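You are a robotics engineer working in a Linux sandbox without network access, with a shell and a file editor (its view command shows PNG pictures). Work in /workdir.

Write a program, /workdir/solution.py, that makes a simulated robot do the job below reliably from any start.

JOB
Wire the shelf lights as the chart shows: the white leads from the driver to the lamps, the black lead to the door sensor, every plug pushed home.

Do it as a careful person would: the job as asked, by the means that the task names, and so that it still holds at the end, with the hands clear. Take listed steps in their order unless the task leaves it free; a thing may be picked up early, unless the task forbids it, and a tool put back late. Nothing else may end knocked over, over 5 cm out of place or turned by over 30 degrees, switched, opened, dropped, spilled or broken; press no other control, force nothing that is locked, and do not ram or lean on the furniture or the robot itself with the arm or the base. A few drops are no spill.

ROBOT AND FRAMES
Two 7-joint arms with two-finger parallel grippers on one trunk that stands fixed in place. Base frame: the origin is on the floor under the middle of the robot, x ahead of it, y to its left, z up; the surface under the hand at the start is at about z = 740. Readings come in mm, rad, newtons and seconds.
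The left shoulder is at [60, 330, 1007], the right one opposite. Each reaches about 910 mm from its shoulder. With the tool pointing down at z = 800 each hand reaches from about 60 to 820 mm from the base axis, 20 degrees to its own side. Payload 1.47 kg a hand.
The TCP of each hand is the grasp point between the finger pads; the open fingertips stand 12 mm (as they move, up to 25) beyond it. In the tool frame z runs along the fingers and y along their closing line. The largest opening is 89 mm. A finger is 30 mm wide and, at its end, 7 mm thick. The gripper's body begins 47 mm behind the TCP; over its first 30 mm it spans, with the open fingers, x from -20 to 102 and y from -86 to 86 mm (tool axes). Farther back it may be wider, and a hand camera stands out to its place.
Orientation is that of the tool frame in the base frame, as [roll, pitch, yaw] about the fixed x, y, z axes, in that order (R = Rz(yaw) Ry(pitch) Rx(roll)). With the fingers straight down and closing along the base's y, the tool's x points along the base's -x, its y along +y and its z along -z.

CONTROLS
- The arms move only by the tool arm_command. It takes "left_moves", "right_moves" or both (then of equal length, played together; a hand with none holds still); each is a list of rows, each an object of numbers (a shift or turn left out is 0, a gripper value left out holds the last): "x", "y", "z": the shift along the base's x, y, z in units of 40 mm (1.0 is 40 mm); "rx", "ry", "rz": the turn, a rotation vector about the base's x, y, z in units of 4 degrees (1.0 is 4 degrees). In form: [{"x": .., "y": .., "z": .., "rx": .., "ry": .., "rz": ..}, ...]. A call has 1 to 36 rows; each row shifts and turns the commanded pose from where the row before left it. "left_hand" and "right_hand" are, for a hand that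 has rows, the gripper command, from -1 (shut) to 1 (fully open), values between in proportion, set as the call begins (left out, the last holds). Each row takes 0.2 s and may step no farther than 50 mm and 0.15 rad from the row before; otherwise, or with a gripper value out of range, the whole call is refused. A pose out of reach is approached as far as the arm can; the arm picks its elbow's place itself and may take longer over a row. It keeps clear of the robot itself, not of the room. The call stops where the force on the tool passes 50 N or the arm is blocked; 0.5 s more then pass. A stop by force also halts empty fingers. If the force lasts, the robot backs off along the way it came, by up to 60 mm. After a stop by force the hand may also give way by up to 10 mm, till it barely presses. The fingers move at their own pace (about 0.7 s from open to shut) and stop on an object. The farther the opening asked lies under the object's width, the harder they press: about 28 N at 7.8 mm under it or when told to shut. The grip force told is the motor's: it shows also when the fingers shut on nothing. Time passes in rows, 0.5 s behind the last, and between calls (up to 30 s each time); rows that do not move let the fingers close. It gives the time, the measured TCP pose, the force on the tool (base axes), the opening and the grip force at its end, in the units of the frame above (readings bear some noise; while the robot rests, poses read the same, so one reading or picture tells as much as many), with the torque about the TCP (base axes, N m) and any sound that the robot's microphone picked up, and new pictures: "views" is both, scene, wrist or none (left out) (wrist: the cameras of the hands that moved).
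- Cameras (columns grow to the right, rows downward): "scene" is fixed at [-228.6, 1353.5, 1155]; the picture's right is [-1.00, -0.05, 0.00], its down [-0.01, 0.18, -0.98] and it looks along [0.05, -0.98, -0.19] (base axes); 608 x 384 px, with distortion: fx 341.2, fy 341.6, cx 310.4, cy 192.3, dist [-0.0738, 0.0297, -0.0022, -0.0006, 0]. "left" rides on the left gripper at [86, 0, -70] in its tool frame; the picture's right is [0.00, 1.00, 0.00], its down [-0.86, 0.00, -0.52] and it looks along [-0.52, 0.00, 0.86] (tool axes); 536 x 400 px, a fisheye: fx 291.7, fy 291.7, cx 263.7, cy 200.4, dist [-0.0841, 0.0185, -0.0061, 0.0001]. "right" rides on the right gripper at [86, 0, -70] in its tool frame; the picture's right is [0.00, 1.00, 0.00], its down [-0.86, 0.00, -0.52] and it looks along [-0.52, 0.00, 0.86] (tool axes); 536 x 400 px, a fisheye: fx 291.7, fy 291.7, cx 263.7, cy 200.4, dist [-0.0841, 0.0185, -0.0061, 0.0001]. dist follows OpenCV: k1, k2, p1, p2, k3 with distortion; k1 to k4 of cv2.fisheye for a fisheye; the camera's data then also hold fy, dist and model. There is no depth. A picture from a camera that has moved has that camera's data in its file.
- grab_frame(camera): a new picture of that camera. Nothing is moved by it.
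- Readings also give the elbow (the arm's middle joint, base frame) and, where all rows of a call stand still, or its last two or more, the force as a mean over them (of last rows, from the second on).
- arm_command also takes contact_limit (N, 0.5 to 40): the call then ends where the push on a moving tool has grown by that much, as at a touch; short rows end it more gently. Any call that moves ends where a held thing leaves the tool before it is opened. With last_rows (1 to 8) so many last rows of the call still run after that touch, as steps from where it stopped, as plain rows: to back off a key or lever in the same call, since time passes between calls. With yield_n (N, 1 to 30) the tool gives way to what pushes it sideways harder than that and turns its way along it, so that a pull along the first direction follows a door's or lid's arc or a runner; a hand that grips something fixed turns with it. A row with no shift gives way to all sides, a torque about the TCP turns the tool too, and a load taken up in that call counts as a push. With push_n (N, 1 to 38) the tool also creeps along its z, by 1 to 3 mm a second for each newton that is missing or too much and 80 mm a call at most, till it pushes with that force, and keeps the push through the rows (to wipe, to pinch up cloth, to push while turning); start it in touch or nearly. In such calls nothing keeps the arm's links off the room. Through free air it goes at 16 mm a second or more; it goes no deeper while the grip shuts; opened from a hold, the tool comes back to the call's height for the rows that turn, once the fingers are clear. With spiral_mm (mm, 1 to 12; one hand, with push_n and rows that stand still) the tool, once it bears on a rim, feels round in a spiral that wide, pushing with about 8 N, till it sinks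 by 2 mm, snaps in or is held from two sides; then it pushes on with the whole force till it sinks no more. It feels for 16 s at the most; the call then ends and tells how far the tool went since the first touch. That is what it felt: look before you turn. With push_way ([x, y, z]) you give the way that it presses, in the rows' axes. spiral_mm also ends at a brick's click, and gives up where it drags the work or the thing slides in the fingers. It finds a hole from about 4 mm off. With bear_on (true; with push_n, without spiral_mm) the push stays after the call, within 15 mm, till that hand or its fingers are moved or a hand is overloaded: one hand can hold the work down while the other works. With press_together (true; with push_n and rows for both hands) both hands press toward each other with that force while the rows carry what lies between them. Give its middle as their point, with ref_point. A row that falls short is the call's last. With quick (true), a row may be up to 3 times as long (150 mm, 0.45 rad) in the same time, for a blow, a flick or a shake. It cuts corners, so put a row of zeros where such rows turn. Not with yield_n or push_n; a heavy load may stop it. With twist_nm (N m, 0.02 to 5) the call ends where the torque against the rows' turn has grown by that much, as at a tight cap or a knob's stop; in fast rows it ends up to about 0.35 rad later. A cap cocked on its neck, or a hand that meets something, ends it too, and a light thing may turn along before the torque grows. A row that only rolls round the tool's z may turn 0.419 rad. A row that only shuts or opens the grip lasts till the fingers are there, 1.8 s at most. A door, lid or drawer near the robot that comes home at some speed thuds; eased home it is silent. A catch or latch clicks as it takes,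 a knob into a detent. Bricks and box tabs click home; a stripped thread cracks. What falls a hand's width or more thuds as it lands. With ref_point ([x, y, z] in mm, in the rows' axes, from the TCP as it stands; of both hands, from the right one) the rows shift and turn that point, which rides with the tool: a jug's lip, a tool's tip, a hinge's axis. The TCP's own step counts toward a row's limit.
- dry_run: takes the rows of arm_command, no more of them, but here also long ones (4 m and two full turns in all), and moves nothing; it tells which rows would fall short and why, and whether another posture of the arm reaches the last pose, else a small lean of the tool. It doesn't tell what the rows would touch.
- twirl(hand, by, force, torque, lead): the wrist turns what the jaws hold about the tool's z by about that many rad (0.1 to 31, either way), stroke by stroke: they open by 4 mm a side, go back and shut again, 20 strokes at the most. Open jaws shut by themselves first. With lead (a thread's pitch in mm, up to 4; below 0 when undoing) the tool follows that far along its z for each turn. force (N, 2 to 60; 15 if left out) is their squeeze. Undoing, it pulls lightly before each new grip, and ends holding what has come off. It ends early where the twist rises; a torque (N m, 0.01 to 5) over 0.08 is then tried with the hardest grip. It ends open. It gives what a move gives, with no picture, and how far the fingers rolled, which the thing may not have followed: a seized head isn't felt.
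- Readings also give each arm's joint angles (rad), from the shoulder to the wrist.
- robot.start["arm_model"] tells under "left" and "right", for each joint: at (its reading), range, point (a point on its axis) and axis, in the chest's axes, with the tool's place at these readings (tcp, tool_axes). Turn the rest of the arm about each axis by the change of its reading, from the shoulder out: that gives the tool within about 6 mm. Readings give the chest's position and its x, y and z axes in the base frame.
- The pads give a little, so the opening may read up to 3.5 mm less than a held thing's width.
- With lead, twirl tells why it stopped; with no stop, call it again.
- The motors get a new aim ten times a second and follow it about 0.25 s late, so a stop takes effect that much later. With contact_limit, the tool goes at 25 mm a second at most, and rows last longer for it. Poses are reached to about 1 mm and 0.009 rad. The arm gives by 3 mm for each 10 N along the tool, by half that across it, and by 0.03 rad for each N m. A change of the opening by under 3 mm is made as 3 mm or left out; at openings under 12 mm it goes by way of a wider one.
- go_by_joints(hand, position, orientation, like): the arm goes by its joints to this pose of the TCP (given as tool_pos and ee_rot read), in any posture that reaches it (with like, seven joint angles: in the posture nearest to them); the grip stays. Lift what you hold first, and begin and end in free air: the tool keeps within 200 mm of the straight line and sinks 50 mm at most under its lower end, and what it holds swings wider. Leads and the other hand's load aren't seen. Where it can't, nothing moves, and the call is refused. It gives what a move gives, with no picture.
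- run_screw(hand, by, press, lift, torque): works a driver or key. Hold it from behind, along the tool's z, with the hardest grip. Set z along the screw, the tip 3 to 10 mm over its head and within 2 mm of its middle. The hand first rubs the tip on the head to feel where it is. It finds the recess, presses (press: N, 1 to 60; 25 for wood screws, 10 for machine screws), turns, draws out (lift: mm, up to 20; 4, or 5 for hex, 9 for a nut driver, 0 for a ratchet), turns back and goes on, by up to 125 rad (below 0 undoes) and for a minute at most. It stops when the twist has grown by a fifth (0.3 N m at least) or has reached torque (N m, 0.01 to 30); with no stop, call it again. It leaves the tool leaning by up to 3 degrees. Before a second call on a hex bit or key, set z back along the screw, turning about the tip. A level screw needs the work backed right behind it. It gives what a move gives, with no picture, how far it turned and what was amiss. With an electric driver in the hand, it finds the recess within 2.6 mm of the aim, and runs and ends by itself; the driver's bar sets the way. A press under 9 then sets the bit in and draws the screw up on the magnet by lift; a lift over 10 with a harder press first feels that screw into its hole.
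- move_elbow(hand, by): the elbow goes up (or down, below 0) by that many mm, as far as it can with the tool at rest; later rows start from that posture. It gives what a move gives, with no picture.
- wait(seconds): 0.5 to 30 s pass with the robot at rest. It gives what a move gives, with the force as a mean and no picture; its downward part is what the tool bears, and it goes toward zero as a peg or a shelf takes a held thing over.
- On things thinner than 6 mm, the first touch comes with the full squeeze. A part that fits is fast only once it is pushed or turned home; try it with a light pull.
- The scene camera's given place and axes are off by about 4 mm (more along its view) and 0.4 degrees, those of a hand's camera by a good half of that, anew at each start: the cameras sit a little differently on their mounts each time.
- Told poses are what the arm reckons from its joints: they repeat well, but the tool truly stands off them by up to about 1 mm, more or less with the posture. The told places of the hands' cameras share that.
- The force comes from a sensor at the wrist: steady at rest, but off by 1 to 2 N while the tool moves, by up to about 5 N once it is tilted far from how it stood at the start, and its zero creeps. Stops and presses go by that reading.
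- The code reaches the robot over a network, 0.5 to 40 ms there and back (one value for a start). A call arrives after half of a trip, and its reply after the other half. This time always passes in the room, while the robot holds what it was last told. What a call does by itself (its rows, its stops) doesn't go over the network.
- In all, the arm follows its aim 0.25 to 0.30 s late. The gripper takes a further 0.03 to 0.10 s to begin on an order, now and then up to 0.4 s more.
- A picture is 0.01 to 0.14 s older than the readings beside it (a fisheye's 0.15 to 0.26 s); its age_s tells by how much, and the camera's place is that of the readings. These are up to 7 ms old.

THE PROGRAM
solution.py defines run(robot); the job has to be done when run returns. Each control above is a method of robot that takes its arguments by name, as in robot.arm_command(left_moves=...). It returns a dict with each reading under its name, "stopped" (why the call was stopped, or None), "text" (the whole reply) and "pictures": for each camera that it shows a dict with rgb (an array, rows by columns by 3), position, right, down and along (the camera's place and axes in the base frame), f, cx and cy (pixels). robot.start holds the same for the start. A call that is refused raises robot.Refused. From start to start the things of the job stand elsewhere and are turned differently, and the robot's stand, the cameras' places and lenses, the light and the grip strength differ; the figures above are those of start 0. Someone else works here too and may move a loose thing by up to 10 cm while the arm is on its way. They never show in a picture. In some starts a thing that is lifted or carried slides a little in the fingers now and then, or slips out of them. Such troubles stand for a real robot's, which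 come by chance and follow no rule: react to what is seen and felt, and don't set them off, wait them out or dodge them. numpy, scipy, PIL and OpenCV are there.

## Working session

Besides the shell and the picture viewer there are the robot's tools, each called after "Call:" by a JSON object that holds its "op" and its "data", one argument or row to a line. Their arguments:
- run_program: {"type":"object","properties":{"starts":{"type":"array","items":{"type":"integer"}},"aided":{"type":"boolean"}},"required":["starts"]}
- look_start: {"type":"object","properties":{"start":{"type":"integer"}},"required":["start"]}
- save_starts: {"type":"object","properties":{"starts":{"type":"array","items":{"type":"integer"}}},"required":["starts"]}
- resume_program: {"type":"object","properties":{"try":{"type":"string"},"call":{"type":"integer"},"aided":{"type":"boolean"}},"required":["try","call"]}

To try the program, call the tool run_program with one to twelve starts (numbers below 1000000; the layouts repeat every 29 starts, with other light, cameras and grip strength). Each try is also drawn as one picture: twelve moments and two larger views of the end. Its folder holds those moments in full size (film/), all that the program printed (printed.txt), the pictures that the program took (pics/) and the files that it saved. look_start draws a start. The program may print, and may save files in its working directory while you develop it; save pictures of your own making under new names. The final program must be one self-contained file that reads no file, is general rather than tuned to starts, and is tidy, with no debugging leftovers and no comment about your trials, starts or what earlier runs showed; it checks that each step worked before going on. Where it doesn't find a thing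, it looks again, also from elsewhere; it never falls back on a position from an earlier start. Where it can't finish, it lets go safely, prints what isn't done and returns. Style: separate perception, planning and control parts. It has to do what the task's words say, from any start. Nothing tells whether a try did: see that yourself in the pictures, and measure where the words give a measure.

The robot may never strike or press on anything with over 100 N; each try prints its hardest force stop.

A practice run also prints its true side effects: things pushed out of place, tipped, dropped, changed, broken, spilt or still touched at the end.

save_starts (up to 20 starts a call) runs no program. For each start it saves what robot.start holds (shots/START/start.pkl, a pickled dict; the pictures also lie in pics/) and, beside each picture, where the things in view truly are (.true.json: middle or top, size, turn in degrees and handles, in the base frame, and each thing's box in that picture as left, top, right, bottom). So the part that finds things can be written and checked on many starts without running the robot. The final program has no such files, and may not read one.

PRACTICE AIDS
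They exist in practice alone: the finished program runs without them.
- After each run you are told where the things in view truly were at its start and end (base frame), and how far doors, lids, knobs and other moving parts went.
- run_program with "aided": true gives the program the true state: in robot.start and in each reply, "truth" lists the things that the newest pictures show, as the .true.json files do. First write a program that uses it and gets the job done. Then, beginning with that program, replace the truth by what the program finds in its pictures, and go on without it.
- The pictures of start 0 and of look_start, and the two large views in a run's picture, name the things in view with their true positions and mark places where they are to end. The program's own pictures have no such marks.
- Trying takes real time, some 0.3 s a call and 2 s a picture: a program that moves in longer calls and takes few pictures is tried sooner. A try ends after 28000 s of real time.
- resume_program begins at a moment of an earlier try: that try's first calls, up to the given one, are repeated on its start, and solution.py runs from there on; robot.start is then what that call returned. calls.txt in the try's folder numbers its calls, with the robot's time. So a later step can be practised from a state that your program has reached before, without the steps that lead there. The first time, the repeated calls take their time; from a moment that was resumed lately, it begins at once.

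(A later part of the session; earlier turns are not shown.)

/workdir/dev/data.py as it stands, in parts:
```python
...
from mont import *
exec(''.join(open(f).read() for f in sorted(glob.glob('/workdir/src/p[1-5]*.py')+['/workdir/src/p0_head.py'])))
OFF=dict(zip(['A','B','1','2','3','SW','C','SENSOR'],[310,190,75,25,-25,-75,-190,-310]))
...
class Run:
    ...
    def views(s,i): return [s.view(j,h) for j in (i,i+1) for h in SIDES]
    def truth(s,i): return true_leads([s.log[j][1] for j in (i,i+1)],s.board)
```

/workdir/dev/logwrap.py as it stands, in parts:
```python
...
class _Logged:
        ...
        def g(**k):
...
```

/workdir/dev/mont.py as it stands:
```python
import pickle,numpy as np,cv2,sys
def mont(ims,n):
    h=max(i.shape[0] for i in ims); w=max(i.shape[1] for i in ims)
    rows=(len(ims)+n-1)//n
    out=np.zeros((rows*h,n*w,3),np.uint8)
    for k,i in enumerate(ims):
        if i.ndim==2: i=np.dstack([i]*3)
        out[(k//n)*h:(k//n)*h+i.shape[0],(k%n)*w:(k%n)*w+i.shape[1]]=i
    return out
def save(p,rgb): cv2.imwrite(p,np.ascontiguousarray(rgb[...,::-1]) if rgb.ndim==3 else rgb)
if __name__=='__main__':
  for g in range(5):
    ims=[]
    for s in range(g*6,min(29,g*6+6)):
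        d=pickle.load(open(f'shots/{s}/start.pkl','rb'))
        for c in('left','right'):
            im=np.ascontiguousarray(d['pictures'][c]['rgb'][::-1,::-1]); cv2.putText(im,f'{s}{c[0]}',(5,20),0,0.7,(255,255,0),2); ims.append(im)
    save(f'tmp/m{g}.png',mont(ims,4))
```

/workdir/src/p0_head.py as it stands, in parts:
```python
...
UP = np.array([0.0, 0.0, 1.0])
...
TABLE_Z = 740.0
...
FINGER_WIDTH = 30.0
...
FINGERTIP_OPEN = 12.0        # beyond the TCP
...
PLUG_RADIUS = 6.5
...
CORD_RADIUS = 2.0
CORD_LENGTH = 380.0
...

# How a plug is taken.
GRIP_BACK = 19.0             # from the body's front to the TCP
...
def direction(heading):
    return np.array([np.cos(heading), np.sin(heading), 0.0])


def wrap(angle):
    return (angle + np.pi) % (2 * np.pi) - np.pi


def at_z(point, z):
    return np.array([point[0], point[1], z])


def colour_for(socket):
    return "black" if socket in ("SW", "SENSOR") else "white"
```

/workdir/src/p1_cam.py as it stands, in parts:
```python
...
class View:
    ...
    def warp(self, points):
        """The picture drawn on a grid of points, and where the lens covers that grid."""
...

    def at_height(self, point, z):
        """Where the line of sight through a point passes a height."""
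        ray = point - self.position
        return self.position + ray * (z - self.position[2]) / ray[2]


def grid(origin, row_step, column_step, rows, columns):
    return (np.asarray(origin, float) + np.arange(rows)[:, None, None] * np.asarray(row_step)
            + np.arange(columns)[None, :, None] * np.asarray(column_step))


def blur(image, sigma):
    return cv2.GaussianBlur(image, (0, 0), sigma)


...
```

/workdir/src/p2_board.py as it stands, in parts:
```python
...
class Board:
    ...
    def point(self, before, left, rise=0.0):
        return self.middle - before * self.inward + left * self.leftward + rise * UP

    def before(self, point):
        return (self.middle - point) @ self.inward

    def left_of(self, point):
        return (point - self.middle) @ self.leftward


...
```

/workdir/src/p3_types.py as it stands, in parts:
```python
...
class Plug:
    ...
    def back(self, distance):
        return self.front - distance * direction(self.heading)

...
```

View /workdir/tmp/v.png

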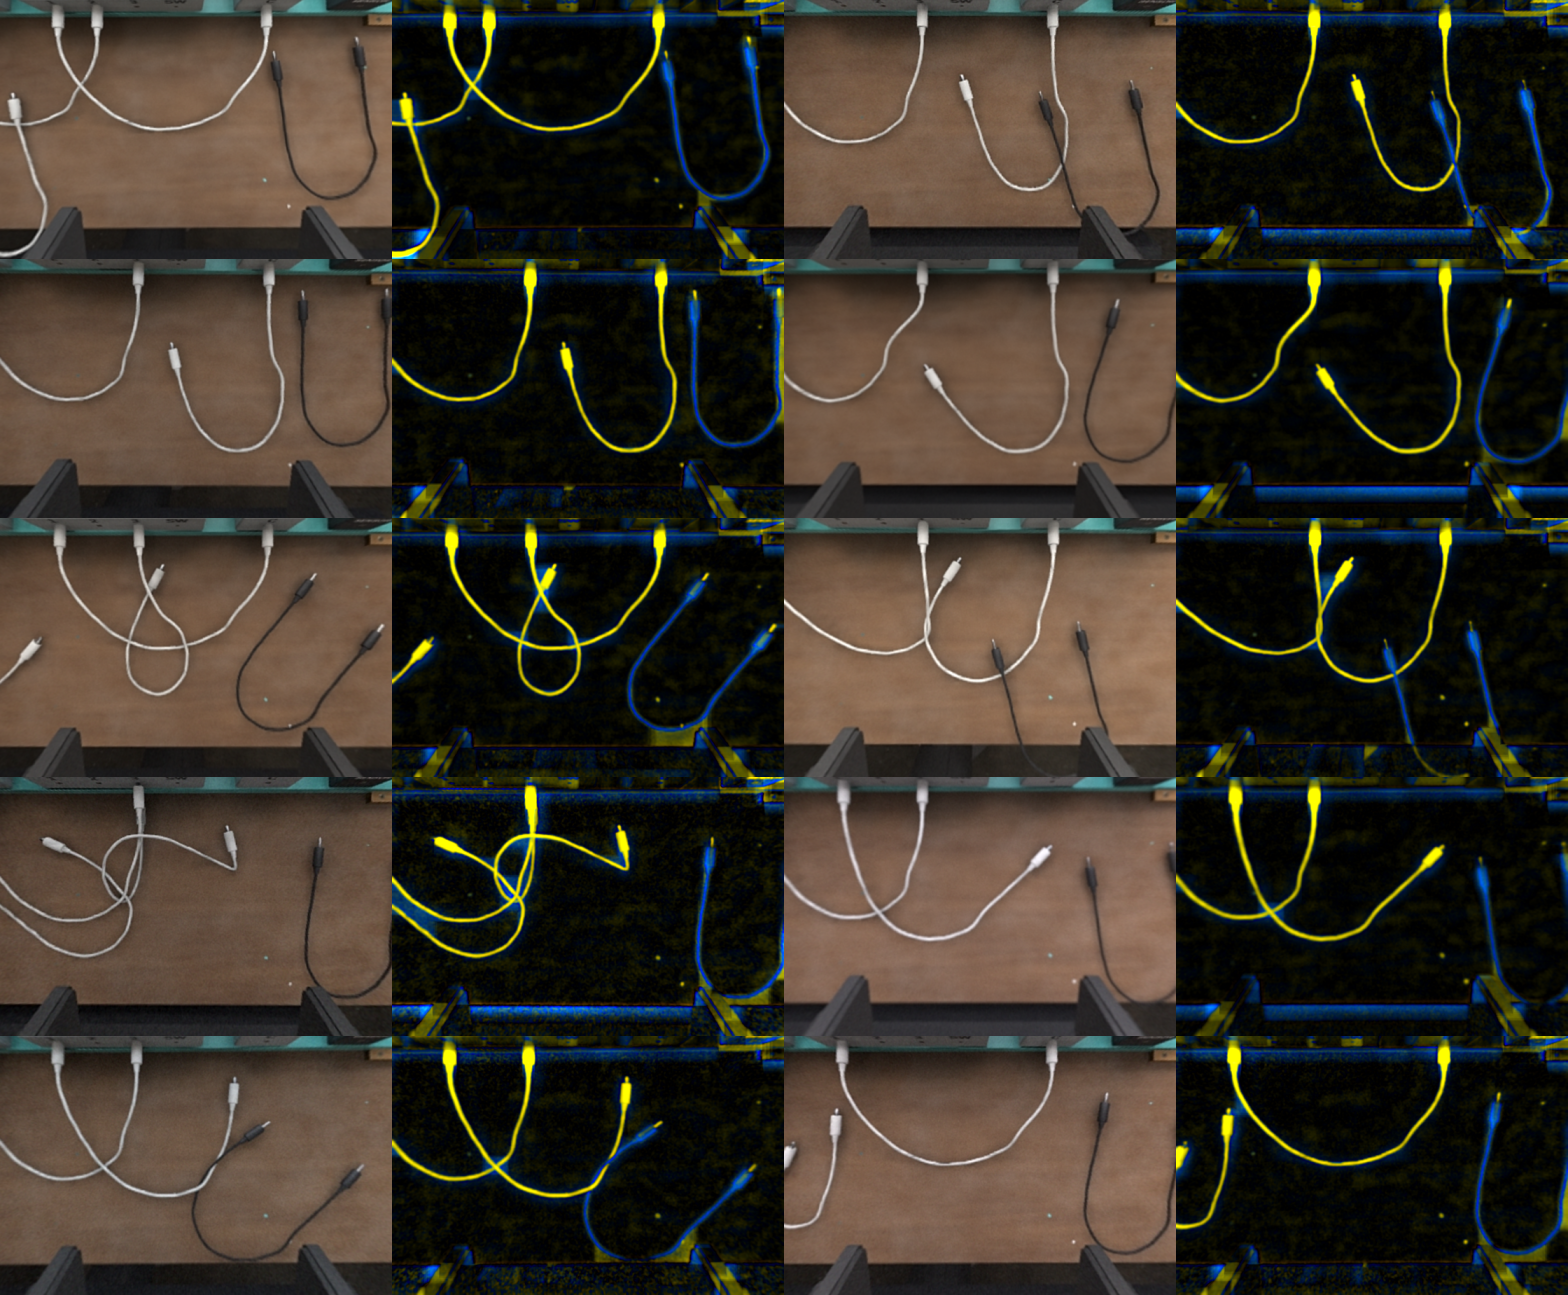

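```bash
cd /workdir; python - <<'EOF'
s=open('/workdir/src/p1_cam.py').read()
s=s.replace('''    def at_height(self, point, z):''','''    def behind_fingers(self, points):
        """Whether the fully open fingers may hide these points."""
        eye = (self.position - self.tcp) @ self.tool_axes
        rays = (points - self.position) @ self.tool_axes
        passing = eye + rays * (FINGER_WIDTH / 2 + 2 - eye[0]) / np.minimum(rays[..., :1], -1e-6)
        return (passing[..., 2] < FINGERTIP_OPEN + 3) & (np.abs(passing[..., 1]) > 27)

    def at_height(self, point, z):''')
open('/workdir/src/p1_cam.py','w').write(s)
EOF
cat > src/p4_leads.py <<'EOF'
def colour_maps(view, points, step):
    """How far each grid point stands out from the wood as white and as black, from 0 to 1."""
    rgb, inside = view.warp(points)
    rgb = blur(rgb, 0.7 / step).clip(0, 255)
    wood = cv2.medianBlur(rgb.astype(np.uint8), int(22 / step) * 2 + 1)
    red, _, blue = np.moveaxis(np.log((rgb + 8) / (wood + np.float32(8))), -1, 0)
    lighter = np.minimum(blue, red + 0.5)
    darker = 0.5 * blue - 1.5 * red
    return {"white": np.clip((lighter - 0.1) / 0.5, 0, 1),
            "black": np.clip((darker - 0.15) / 0.45, 0, 1)}, inside


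class Space:
    """How white and how black the space before the board looks, as several views agree on it."""
    ROWS, COLUMNS, LEVELS, LEVEL_STEP = 400, 1200, 14, 4.0

    def __init__(self, views, board):
        self.board = board
        self.origin = board.point(-15, self.COLUMNS / 2, CORD_RADIUS)
        self.steps = np.array([-board.inward, -board.leftward, self.LEVEL_STEP * UP])
        points = grid(self.origin, self.steps[0], self.steps[1], self.ROWS, self.COLUMNS)
        total = np.zeros((self.LEVELS, self.ROWS, self.COLUMNS, 3), np.float32)
        for view in views:
            maps, inside = colour_maps(view, points, 1.0)
            sharpness = (300 / np.linalg.norm(points - view.position, axis=-1)) ** 3
            weight = sharpness * (inside & ~view.behind_fingers(points))
            layers = np.dstack([np.log(maps["white"] + 0.1) * weight,
                                np.log(maps["black"] + 0.1) * weight, weight]).astype(np.float32)
            row, column, height = self.cell(view.position)
            for level in range(self.LEVELS):
                scale = 1 - level / height
                shrink = np.array([[scale, 0, column * (1 - scale)], [0, scale, row * (1 - scale)]])
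                total[level] += cv2.warpAffine(layers, shrink, (self.COLUMNS, self.ROWS))
        agreed = np.exp((total[..., :2] + 0.01 * np.log(0.3)) / (total[..., 2:] + 0.01)) - 0.1
        self.looks = {"white": agreed[..., 0].copy(), "black": agreed[..., 1].copy()}

    def cell(self, points):
        """(row, column, level) of points."""
        return (points - self.origin) @ np.linalg.inv(self.steps)

    def sample(self, colour, points):
        row, column, level = np.moveaxis(self.cell(points), -1, 0)
        return ndimage.map_coordinates(self.looks[colour], [level, row, column], order=1, mode="nearest")


def plug_pattern():
    """Places (ahead of the body's front, aside) with weights: plus on a plug, minus round it."""
    patches = [((-25, -1), (0.5, 2.5), 0.2), ((-25, -1), (3.5, 5.5), 0.8), ((-25, -1), (7.5, 10.5), -0.6),
               ((1, 5), (3.5, 6.5), -0.2), ((-34, -27), (5.5, 7.5), -0.2),
               ((-48, -27), (0.5, 1.5), 0.3), ((17, 26), (0.5, 2.5), -0.2)]
    pattern = []
    for (rear, front), (inner, outer), weight in patches:
        places = list(itertools.product(np.arange(rear, front + 0.1), np.arange(inner, outer + 0.1), (-1, 1)))
        pattern += [(ahead, sign * aside, weight / len(places)) for ahead, aside, sign in places]
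    return np.array(pattern).T


def pattern_points(front, heading, pattern):
    return (front + pattern[0][:, None] * direction(heading)
            + pattern[1][:, None] * direction(heading + np.pi / 2))


def fit_plug(sample, guess, pattern):
    """The plug near a guess that best fits what sample(points) tells, and how well."""
    def plug(change):
        heading = guess.heading + change[2] / 20
        grip = guess.grip + [change[0], change[1], 0]
        return Plug(grip + GRIP_BACK * direction(heading), wrap(heading))

    def misfit(change):
        tried = plug(change)
        return -sample(pattern_points(tried.front, tried.heading, pattern)) @ pattern[2]

    fit = minimize(misfit, np.zeros(3), method="Nelder-Mead",
                   options={"initial_simplex": np.vstack([np.zeros(3), 1.5 * np.eye(3)]), "xatol": 0.05})
    return plug(fit.x), -fit.fun


def loose_plugs(space, colour):
    """What looks like plugs lying on the table: (plug, likeness), the likeliest first."""
    pattern = plug_pattern()
    headings = np.radians(np.arange(-180, 180, 10))
    scores = []
    for heading in headings:
        around = pattern_points(space.origin + GRIP_BACK * direction(heading), heading, pattern)
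        rows, columns, _ = np.rint(space.cell(around)).astype(int).T + 48
        kernel = np.zeros((97, 97), np.float32)
        np.add.at(kernel, (rows, columns), pattern[2])
        scores.append(cv2.filter2D(space.looks[colour][1], -1, kernel, borderType=cv2.BORDER_CONSTANT))
    score, turn = np.max(scores, 0), np.argmax(scores, 0)
    found = []
    for row, column in np.argwhere((score > 0.35) & (score == ndimage.maximum_filter(score, 9))):
        heading = headings[turn[row, column]]
        grip = at_z(space.origin + [row, column, 0] @ space.steps, TABLE_Z + PLUG_RADIUS)
        guess = Plug(grip + GRIP_BACK * direction(heading), heading)
        found.append(fit_plug(functools.partial(space.sample, colour), guess, pattern))
    distinct = []
    for plug, score in sorted(found, key=lambda f: -f[1]):
        if all(np.linalg.norm(plug.back(13) - other.back(13)) > 12 for other, _ in distinct):
            distinct.append((plug, score))
    return distinct


def socket_filling(space, name, colour):
    """How much it looks as if a plug of this colour stood out of a socket, from 0 to 1."""
    board = space.board
    points = grid(board.sockets[name] - 16 * board.inward - 3 * board.leftward, -board.inward, board.leftward, 22, 7)
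    return space.sample(colour, points).mean()


EOF
cat > dev/t14.py <<'EOF'
exec(open('dev/data.py').read())
out=[]
for path in sys.argv[1:]:
    R=Run(path); b=R.board
    for i in R.surveys:
        t=time.time(); sp=Space(R.views(i),b); t1=time.time()-t
        T=R.truth(i)
        for c in ('white','black'):
            tp=[p for cc,ps in T if cc==c for p in ps]
            F=loose_plugs(sp,c); used=set()
            for p in tp:
                if p.socket: continue
                d=[np.linalg.norm((q.grip-p.grip)[:2]) for q,_ in F]
                k=int(np.argmin(d)) if d else None
                if k is None or d[k]>6 or abs(wrap(F[k][0].heading-p.heading))>0.3: out.append(('miss',path,i,c,p.front.round(),round(np.degrees(p.heading)),d[k] if d else 0, np.degrees(F[k][0].heading) if d else 0)); continue
                used.add(k); e=F[k][0].grip-p.grip
                out.append(('hit',path,i,c,F[k][1],e@direction(p.heading),e@direction(p.heading+np.pi/2),np.degrees(wrap(F[k][0].heading-p.heading))))
            for k,(q,s) in enumerate(F):
                if k not in used: out.append(('false',path,i,c,s,b.before(q.front),b.left_of(q.front),np.degrees(q.heading)))
            for n in b.sockets:
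                if colour_for(n)==c: out.append(('full' if any(p.socket==n for p in tp) else 'empty',path,i,c,socket_filling(sp,n,c),n))
    print(path,t1,time.time()-t,flush=True)
pickle.dump(out,open(f'tmp/t14_{os.getpid()}.pkl','wb'))
EOF
cat > dev/t14r.py <<'EOF'
import pickle,glob,numpy as np
out=[o for f in glob.glob('tmp/t14_*.pkl') for o in pickle.load(open(f,'rb'))]
fm=lambda o:[(round(float(x),2) if isinstance(x,(float,np.floating)) else x) for x in (o[1][5:],)+o[2:]]
for o in [o for o in out if o[0]=='miss'][:12]: print('miss',fm(o))
for c in('white','black'):
    h=[o for o in out if o[0]=='hit' and o[3]==c]; a=np.array([o[4:] for o in h]); print(c,len(a),'mean',a.mean(0).round(2),'sd',a.std(0).round(2),'max',abs(a).max(0).round(1))
    for o in sorted(h,key=lambda o:o[4])[:4]: print('  low',fm(o))
    for o in sorted([o for o in out if o[0]=='false' and o[3]==c],key=lambda o:-o[4])[:5]: print('  false',fm(o))
    for o in sorted([o for o in out if o[0]=='full' and o[3]==c],key=lambda o:o[4])[:2]: print('  full',fm(o))
    for o in sorted([o for o in out if o[0]=='empty' and o[3]==c],key=lambda o:-o[4])[:2]: print('  empty',fm(o))
EOF
rm -f tmp/t14_*; export OMP_NUM_THREADS=1; ls -d runs/011* | xargs -P2 -n6 python dev/t14.py | tail -2; python dev/t14r.py
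```

```text
runs/011_start9 0.8353216648101807 3.2350542545318604
runs/011_start2 0.8545684814453125 3.0313305854797363
miss ['011_start6', 6, 'white', array([359., -28., 746.]), 24, 7.52, 23.97]
miss ['011_start6', 18, 'white', array([359., -28., 746.]), 24, 8.41, 23.45]
white 284 mean [ 1.1   1.44  0.38 -0.15] sd [0.06 1.18 0.98 0.61] max [1.2 4.6 2.5 2.9]
  low ['011_start12', 102, 'white', 0.86, 0.51, 1.27, -2.86]
  low ['011_start6', 54, 'white', 0.87, 3.71, -1.37, 0.28]
  low ['011_start6', 42, 'white', 0.88, 3.77, -1.13, 0.45]
  low ['011_start12', 78, 'white', 0.88, 0.78, 1.8, -2.52]
  false ['011_start7', 18, 'white', 0.88, 341.22, 223.39, -97.2]
  false ['011_start6', 6, 'white', 0.85, 134.0, -26.17, 23.97]
  false ['011_start7', 6, 'white', 0.83, 340.75, 224.82, 117.39]
  false ['011_start7', 6, 'white', 0.83, 340.24, 25.29, -102.81]
  false ['011_start7', 18, 'white', 0.82, 340.42, 222.42, 119.19]
  full ['011_start6', 78, 'white', 0.81, '3']
  full ['011_start6', 78, 'white', 0.81, '1']
  empty ['011_start11', 114, 'white', 0.1, '1']
  empty ['011_start11', 66, 'white', 0.1, '1']
black 202 mean [ 1.    1.02  0.33 -0.48] sd [0.06 1.29 1.13 0.65] max [1.1 4.4 2.5 2.9]
  low ['011_start20', 102, 'black', 0.71, -1.39, 0.25, -0.04]
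  low ['011_start20', 66, 'black', 0.81, 1.33, 0.98, 1.26]
  low ['011_start20', 90, 'black', 0.82, 0.77, 0.44, 2.85]
  low ['011_start1', 30, 'black', 0.83, 0.54, 1.87, 0.31]
  false ['011_start9', 42, 'black', 0.91, 313.68, -188.73, 92.72]
  false ['011_start9', 66, 'black', 0.91, 312.5, -186.03, 89.99]
  false ['011_start9', 30, 'black', 0.91, 312.5, -187.06, 90.0]
  false ['011_start9', 18, 'black', 0.9, 314.17, -191.11, 93.94]
  false ['011_start9', 90, 'black', 0.9, 312.5, -187.25, 90.01]
  full ['011_start6', 102, 'black', 0.1, 'SW']
  full ['011_start16', 102, 'black', 0.1, 'SW']
  empty ['011_start1', 18, 'black', 0.03, 'SENSOR']
  empty ['011_start1', 42, 'black', 0.03, 'SENSOR']
```

```bash
cd /workdir; cat > dev/t15.py <<'EOF'
exec(open('dev/data.py').read())
ims=[]
for s,i,bf,lf in ((6,102,30,-75),(16,102,30,-75),(6,6,150,-30),(20,102,130,-200)):
    R=Run(f'runs/011_start{s}'); b=R.board
    pts=grid(b.point(bf-60,lf+60,2),-b.inward*.5,-b.leftward*.5,240,240)
    for v in R.views(i)[1:]:
        ims.append(v.warp(pts)[0].clip(0,255).astype(np.uint8))
    sp=Space(R.views(i),b)
    pts[...,2]=783.5 if bf<50 else 746.5
    ims.append((np.dstack([sp.sample('white',pts)]*2+[sp.sample('black',pts)])*255).clip(0,255).astype(np.uint8))
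save('tmp/v.png',mont(ims,4))
EOF
python dev/t15.py
```

```text
(no output)
```

View /workdir/tmp/v.png

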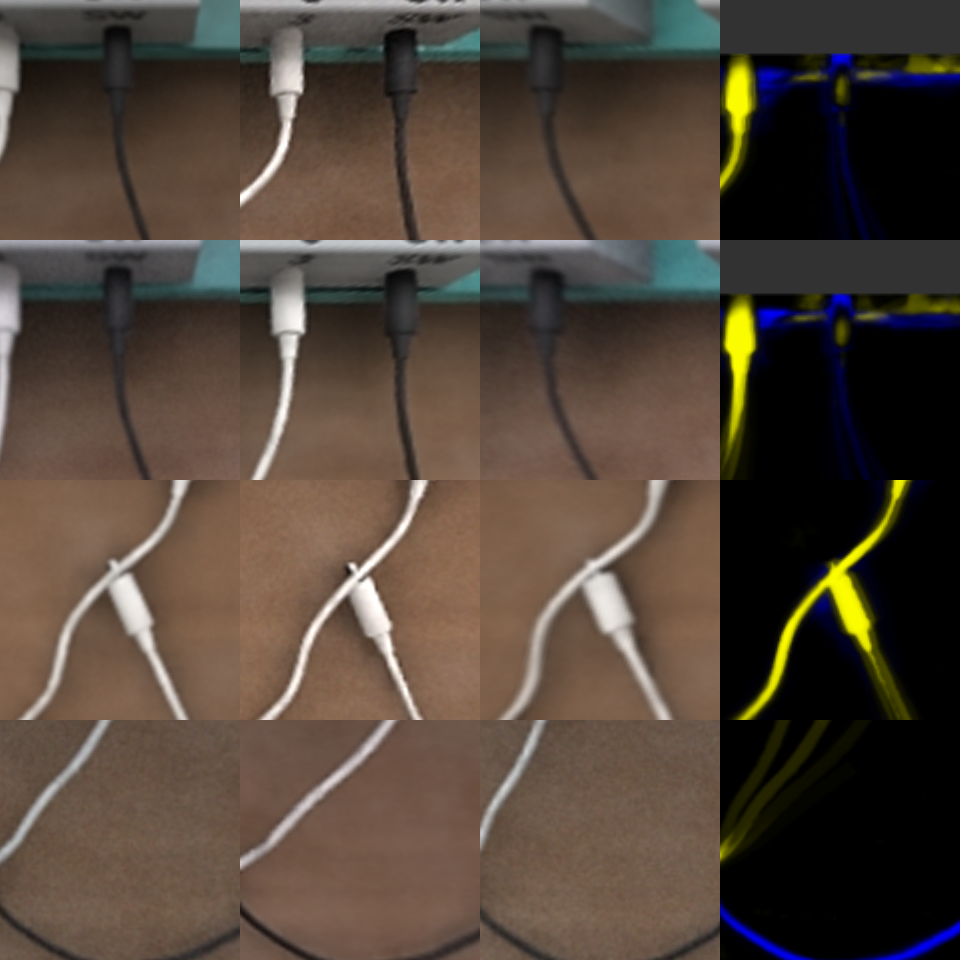

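```bash
cd /workdir; python - <<'EOF'
s=open('/workdir/src/p4_leads.py').read()
a=s.index('def colour_maps'); b=s.index('class Space')
s=s[:a]+'''def colour_maps(view, points, step):
    """Per grid point: how much it stands out as white and as black (0 to 1), and if wood is round it."""
    rgb, inside = view.warp(points)
    rgb = blur(rgb, 0.6 / step).clip(0, 255)
    ground = cv2.medianBlur(rgb.astype(np.uint8), int(22 / step) * 2 + 1) + np.float32(5)
    wood = inside & (ground[..., 0] > 1.12 * ground[..., 2])
    usual_red = np.median(ground[wood, 0]) if wood.any() else 255
    red, _, blue = np.moveaxis((rgb + 5) / ground, -1, 0)
    dark = np.clip((1.15 - (rgb[..., 0] + 5) / np.minimum(ground[..., 0], usual_red)) / 0.2, 0, 1)
    contrasts = {"white": (blue - 1.08) * (1 - dark), "black": (0.7 * blue - red + 0.22) * dark * wood}
    window = np.ones((int(9 / step),) * 2, np.uint8)
    return {colour: np.clip(contrast / np.maximum(0.3, 0.85 * cv2.dilate(blur(contrast, 1 / step), window)), 0, 1)
            for colour, contrast in contrasts.items()}, inside, wood


'''+s[b:]
s=s.replace('''            maps, inside = colour_maps(view, points, 1.0)
''','''            maps, inside, wood = colour_maps(view, points, 1.0)
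            self.bench |= wood
''').replace('''        for view in views:
            maps''','''        self.bench = np.zeros((self.ROWS, self.COLUMNS), bool)
        for view in views:
            maps''').replace("score, turn = np.max(scores, 0), np","score, turn = np.max(scores, 0) * space.bench, np")
s+='''def cord_ends(space, colour, plug):
    """Ways the cord may run from a plug to its middle: (paths, last headings, costs)."""
    turns, climbs = (a.ravel() for a in np.meshgrid([0, -0.08, 0.08, -0.18, 0.18, -0.35, 0.35, -0.7, 0.7, -1.3, 1.3],
                                                    [0, -3.0, 3.0]))
    bending = 0.35 * np.log1p((turns / 0.2) ** 2) + 0.04 * np.abs(climbs)
    stride = CORD_LENGTH / 2 / TRACE_STEPS
    looks, limits = space.looks[colour], np.array(space.looks[colour].shape)[[1, 2, 0]] - 1
    paths = plug.tail + np.arange(-2, 3)[:, None, None] * direction(plug.heading + np.pi / 2)
    headings, costs = np.full(len(paths), plug.heading + np.pi), np.zeros(len(paths))
    for _ in range(TRACE_STEPS):
        aims = headings[:, None] + turns
        level = np.sqrt(stride ** 2 - climbs ** 2)
        steps = np.stack(np.broadcast_arrays(level * np.cos(aims), level * np.sin(aims), climbs), -1)
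        ends = paths[:, -1, None] + steps
        ends[..., 2] = np.maximum(ends[..., 2], TABLE_Z + CORD_RADIUS)
        totals = costs[:, None] + bending + 0.002 * (ends[..., 2] - TABLE_Z)
        for points in (ends - steps / 2, ends):
            rows, columns, levels = np.moveaxis(np.rint(space.cell(points)).astype(int).clip(0, limits), -1, 0)
            totals += 1 - looks[levels, rows, columns]
        order = np.argsort(totals, axis=None)[:8 * TRACE_WIDTH]
        ends, aims, totals = ends.reshape(-1, 3)[order], aims.ravel()[order], totals.ravel()[order]
        kinds = np.column_stack([ends / [2, 2, 4], wrap(aims) / 0.15]).astype(int) @ 1024 ** np.arange(4)
        kept = np.sort(np.unique(kinds, return_index=True)[1])[:TRACE_WIDTH]
        paths = np.concatenate([paths[order[kept] // len(turns)], ends[kept, None]], 1)
        headings, costs = aims[kept], totals[kept]
    return paths, headings, costs


def join_cords(first, second):
    """The best whole cord out of the ways from two plugs, and its cost."""
    (paths_a, headings_a, costs_a), (paths_b, headings_b, costs_b) = first, second
    gap = paths_b[None, :, -1] - paths_a[:, None, -1]
    along = gap[..., 0] * np.cos(headings_a)[:, None] + gap[..., 1] * np.sin(headings_a)[:, None]
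    aside = np.sqrt(np.maximum((gap ** 2).sum(-1) - along ** 2, 0))
    bend = np.abs(wrap(headings_a[:, None] + np.pi - headings_b))
    costs = costs_a[:, None] + costs_b + 0.15 * np.abs(along) + 0.4 * aside + 2 * bend
    a, b = np.unravel_index(costs.argmin(), costs.shape)
    return np.vstack([paths_a[a], paths_b[b, ::-1]]), costs[a, b]


'''
open('/workdir/src/p4_leads.py','w').write(s)
s=open('/workdir/src/p0_head.py').read()
s=s.replace('''# How a plug is taken.''','''# How a cord is followed in the pictures.
TRACE_STEPS = 27             # from a plug to the cord's middle
TRACE_WIDTH = 700            # ways kept at each step

# How a plug is taken.''')
open('/workdir/src/p0_head.py','w').write(s)
EOF
rm -f tmp/t14_*; export OMP_NUM_THREADS=1; ls -d runs/011* | xargs -P2 -n6 python dev/t14.py | tail -2; python dev/t14r.py
cat > dev/t16.py <<'EOF'
exec(open('dev/data.py').read())
ims=[]
for s,k in ((1,0),(1,5),(12,4),(7,4),(10,0),(11,4),(21,0),(6,8)):
    R=Run(f'runs/011_start{s}'); b=R.board; i=R.surveys[k]
    sp=Space(R.views(i),b); T=R.truth(i)
    im=(np.dstack([sp.looks['white'].max(0)]*2+[sp.looks['black'].max(0)])*200).clip(0,255).astype(np.uint8)
    for c in ('white','black'):
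        P=[(n,p) for n,(cc,ps) in enumerate(T) if cc==c for p in ps]
        t=time.time(); E=[cord_ends(sp,c,p) for _,p in P]; t=time.time()-t
        txt=[]
        for x,y in itertools.combinations(range(len(P)),2):
            cord,cost=join_cords(E[x],E[y])
            if P[x][0]==P[y][0]:
                gap=(cord[TRACE_STEPS+1]-cord[TRACE_STEPS])@(cord[TRACE_STEPS]-cord[TRACE_STEPS-1])/7
                txt.append(f'*{cost:.0f}({gap:.0f})')
                for q in cord: r,cl,l=sp.cell(q); cv2.circle(im,(int(cl),int(r)),2,(255,int(min(255,l*25)),0) if l>0.6 else (255,0,255),-1)
            elif cost<45: txt.append(f'{cost:.0f}')
        print(s,k,c,round(t,1),*txt)
    ims.append(cv2.resize(im[:370,130:1070],None,fx=.85,fy=.85,interpolation=cv2.INTER_AREA))
save('tmp/v.png',mont(ims,2))
EOF
python dev/t16.py
```

```text
runs/011_start9 0.8512673377990723 2.829887866973877
runs/011_start2 0.9109780788421631 2.5643839836120605
miss ['011_start20', 18, 'white', array([424., 159., 746.]), 8, 0.49, 173.83]
miss ['011_start6', 6, 'white', array([359., -28., 746.]), 24, 7.57, 24.69]
miss ['011_start6', 18, 'white', array([359., -28., 746.]), 24, 9.02, 22.31]
white 283 mean [ 1.    1.18  0.39 -0.07] sd [0.08 1.11 1.   0.55] max [1.1 4.3 2.5 2.5]
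  low ['011_start6', 54, 'white', 0.72, 3.31, -1.81, -0.07]
  low ['011_start12', 102, 'white', 0.73, 0.18, 1.5, -2.15]
  low ['011_start6', 42, 'white', 0.75, 3.34, -1.55, 0.56]
  low ['011_start12', 78, 'white', 0.76, 0.27, 1.96, -1.19]
  false ['011_start20', 18, 'white', 1.04, 124.42, 258.67, 7.73]
  false ['011_start6', 6, 'white', 0.73, 134.03, -26.01, 24.69]
  false ['011_start6', 18, 'white', 0.68, 132.32, -26.34, 22.31]
  false ['011_start20', 18, 'white', 0.63, 164.28, 258.58, 173.83]
  false ['011_start7', 18, 'white', 0.62, 339.99, 243.84, 101.09]
  full ['011_start6', 78, 'white', 0.68, '1']
  full ['011_start6', 90, 'white', 0.69, '1']
  empty ['011_start11', 90, 'white', 0.09, '1']
  empty ['011_start11', 66, 'white', 0.09, '1']
black 202 mean [ 0.72  1.6   0.23 -0.38] sd [0.04 1.28 1.19 0.57] max [0.8 5.3 2.3 2.2]
  low ['011_start20', 102, 'black', 0.56, 0.43, 0.13, 0.28]
  low ['011_start16', 42, 'black', 0.62, 3.16, -0.54, -0.82]
  low ['011_start6', 42, 'black', 0.62, 3.83, -1.46, -0.87]
  low ['011_start16', 78, 'black', 0.62, 3.45, -0.42, -0.88]
  false ['011_start16', 6, 'black', 0.68, -2.8, -340.59, -95.69]
  false ['011_start16', 42, 'black', 0.67, -2.26, -341.3, -96.62]
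  false ['011_start16', 42, 'black', 0.64, -4.94, -281.98, 91.33]
  false ['011_start9', 102, 'black', 0.61, -2.36, -340.8, -94.76]
  false ['011_start5', 78, 'black', 0.61, -3.43, -281.13, 91.7]
  full ['011_start10', 109, 'black', 0.15, 'SW']
  full ['011_start6', 102, 'black', 0.16, 'SW']
  empty ['011_start20', 102, 'black', 0.01, 'SW']
  empty ['011_start11', 90, 'black', 0.0, 'SW']
1 0 white 0.5 *12(27) 42 42 *12(19) 28 22 14 23 *13(28)
1 0 black 0.2 *76(31)
1 5 white 0.5 *22(40) 20 23 21 24 *19(31) 24 19 24 *22(37)
1 5 black 0.2 *77(34)
12 4 white 0.5 *22(39) 28 17 18 25 21 24 *17(31) 18 30 19 *43(67)
12 4 black 0.2 *76(26)
7 4 white 0.5 *21(34) 29 16 16 22 *17(35) *19(42)
7 4 black 0.2 *76(31)
10 0 white 0.6 *19(31) 21 11 27 26 *12(30) *13(27)
10 0 black 0.2 *115(-4)
11 4 white 0.5 *27(35) *25(6) 42 29 22 25 *23(34)
11 4 black 0.2 *81(50)
21 0 white 0.5 *12(28) 39 43 38 *13(21) 29 31 25 24 *13(27)
21 0 black 0.2 *81(33)
6 8 white 0.5 *23(39) 26 20 24 24 25 *24(36) 29 37 22 33 *29(36)
6 8 black 0.2 *80(37)
```

View /workdir/tmp/v.png

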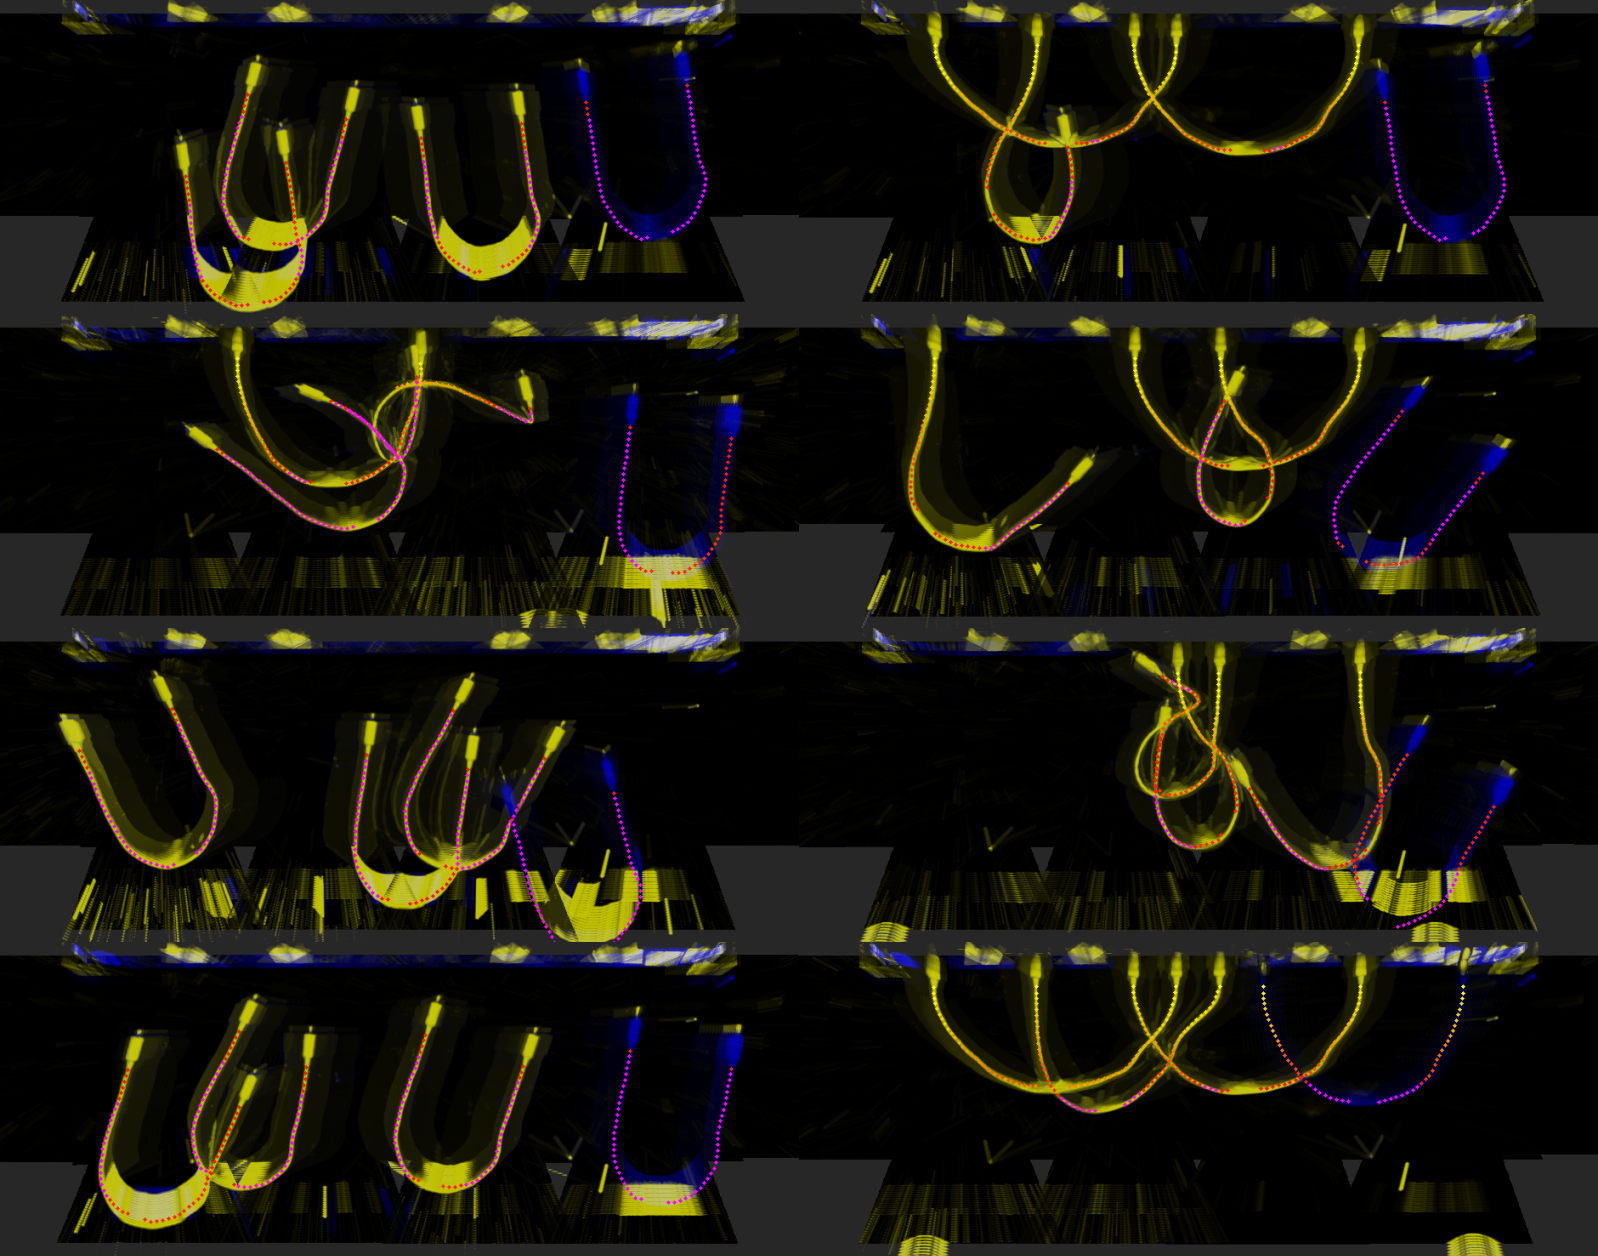

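```bash
cd /workdir; cat > dev/t17.py <<'EOF'
exec(open('dev/data.py').read())
for s in (1,2,5,6,10,16,20,21):
    R=Run(f'runs/011_start{s}'); b=R.board
    for k in (0,-1):
        i=R.surveys[k]; T=R.truth(i)
        p=max([p for c,ps in T if c=='black' for p in ps],key=lambda p:p.front[1])
        o=[]
        for v in R.views(i)[2:]:
            for d in (18,50):
                c=p.back(d)-(UP*4 if d>40 and not p.socket else 0)
                pts=grid(c-20*direction(p.heading+np.pi/2)-2*direction(p.heading),direction(p.heading),direction(p.heading+np.pi/2),5,41)
                r=v.warp(pts)[0].mean(0)+5; g=np.median(r,0); q=r/g
                j=np.argmax((q[:,2]-q[:,0])[12:29])+12 if d>40 else 20
                o.append('%.2f/%.2f'%(q[j,0],q[j,2]))
        print(s,k,*o,g.round())
EOF
python dev/t17.py
```

```text
1 0 0.63/0.93 0.91/1.00 0.58/0.90 0.45/0.58 [122.  96.  78.]
1 -1 1.00/1.43 0.71/0.81 1.24/1.86 0.58/0.76 [78. 63. 51.]
2 0 0.76/1.03 0.92/1.04 0.64/0.97 0.55/0.69 [107.  84.  67.]
2 -1 1.02/1.40 0.51/0.61 1.40/1.97 0.69/0.83 [87. 70. 57.]
5 0 0.77/1.01 0.96/1.10 0.61/0.92 0.50/0.65 [116.  93.  77.]
5 -1 1.07/1.61 0.60/0.79 1.27/1.94 0.62/0.82 [74. 59. 48.]
6 0 0.85/1.04 0.95/1.11 0.62/0.94 0.79/0.89 [114.  88.  70.]
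6 -1 1.07/1.49 0.60/0.80 1.25/1.79 0.63/0.78 [94. 74. 60.]
10 0 0.55/0.85 1.24/1.61 0.56/0.76 1.49/2.12 [134. 107.  85.]
10 -1 1.04/1.46 0.55/0.68 1.38/1.95 0.60/0.77 [99. 80. 65.]
16 0 0.74/0.98 0.90/0.97 0.56/0.87 0.62/0.71 [144. 114.  98.]
16 -1 1.09/1.66 0.63/0.81 1.26/1.79 0.76/0.87 [95. 77. 66.]
20 0 0.84/1.08 0.48/0.60 0.58/0.82 0.59/0.71 [107.  87.  73.]
20 -1 1.00/1.39 0.54/0.73 1.10/1.63 0.60/0.75 [84. 70. 58.]
21 0 0.76/1.00 0.98/1.06 0.60/0.89 0.54/0.67 [122.  94.  80.]
21 -1 1.00/1.54 0.86/0.97 1.29/1.89 0.69/0.82 [83. 67. 56.]
```

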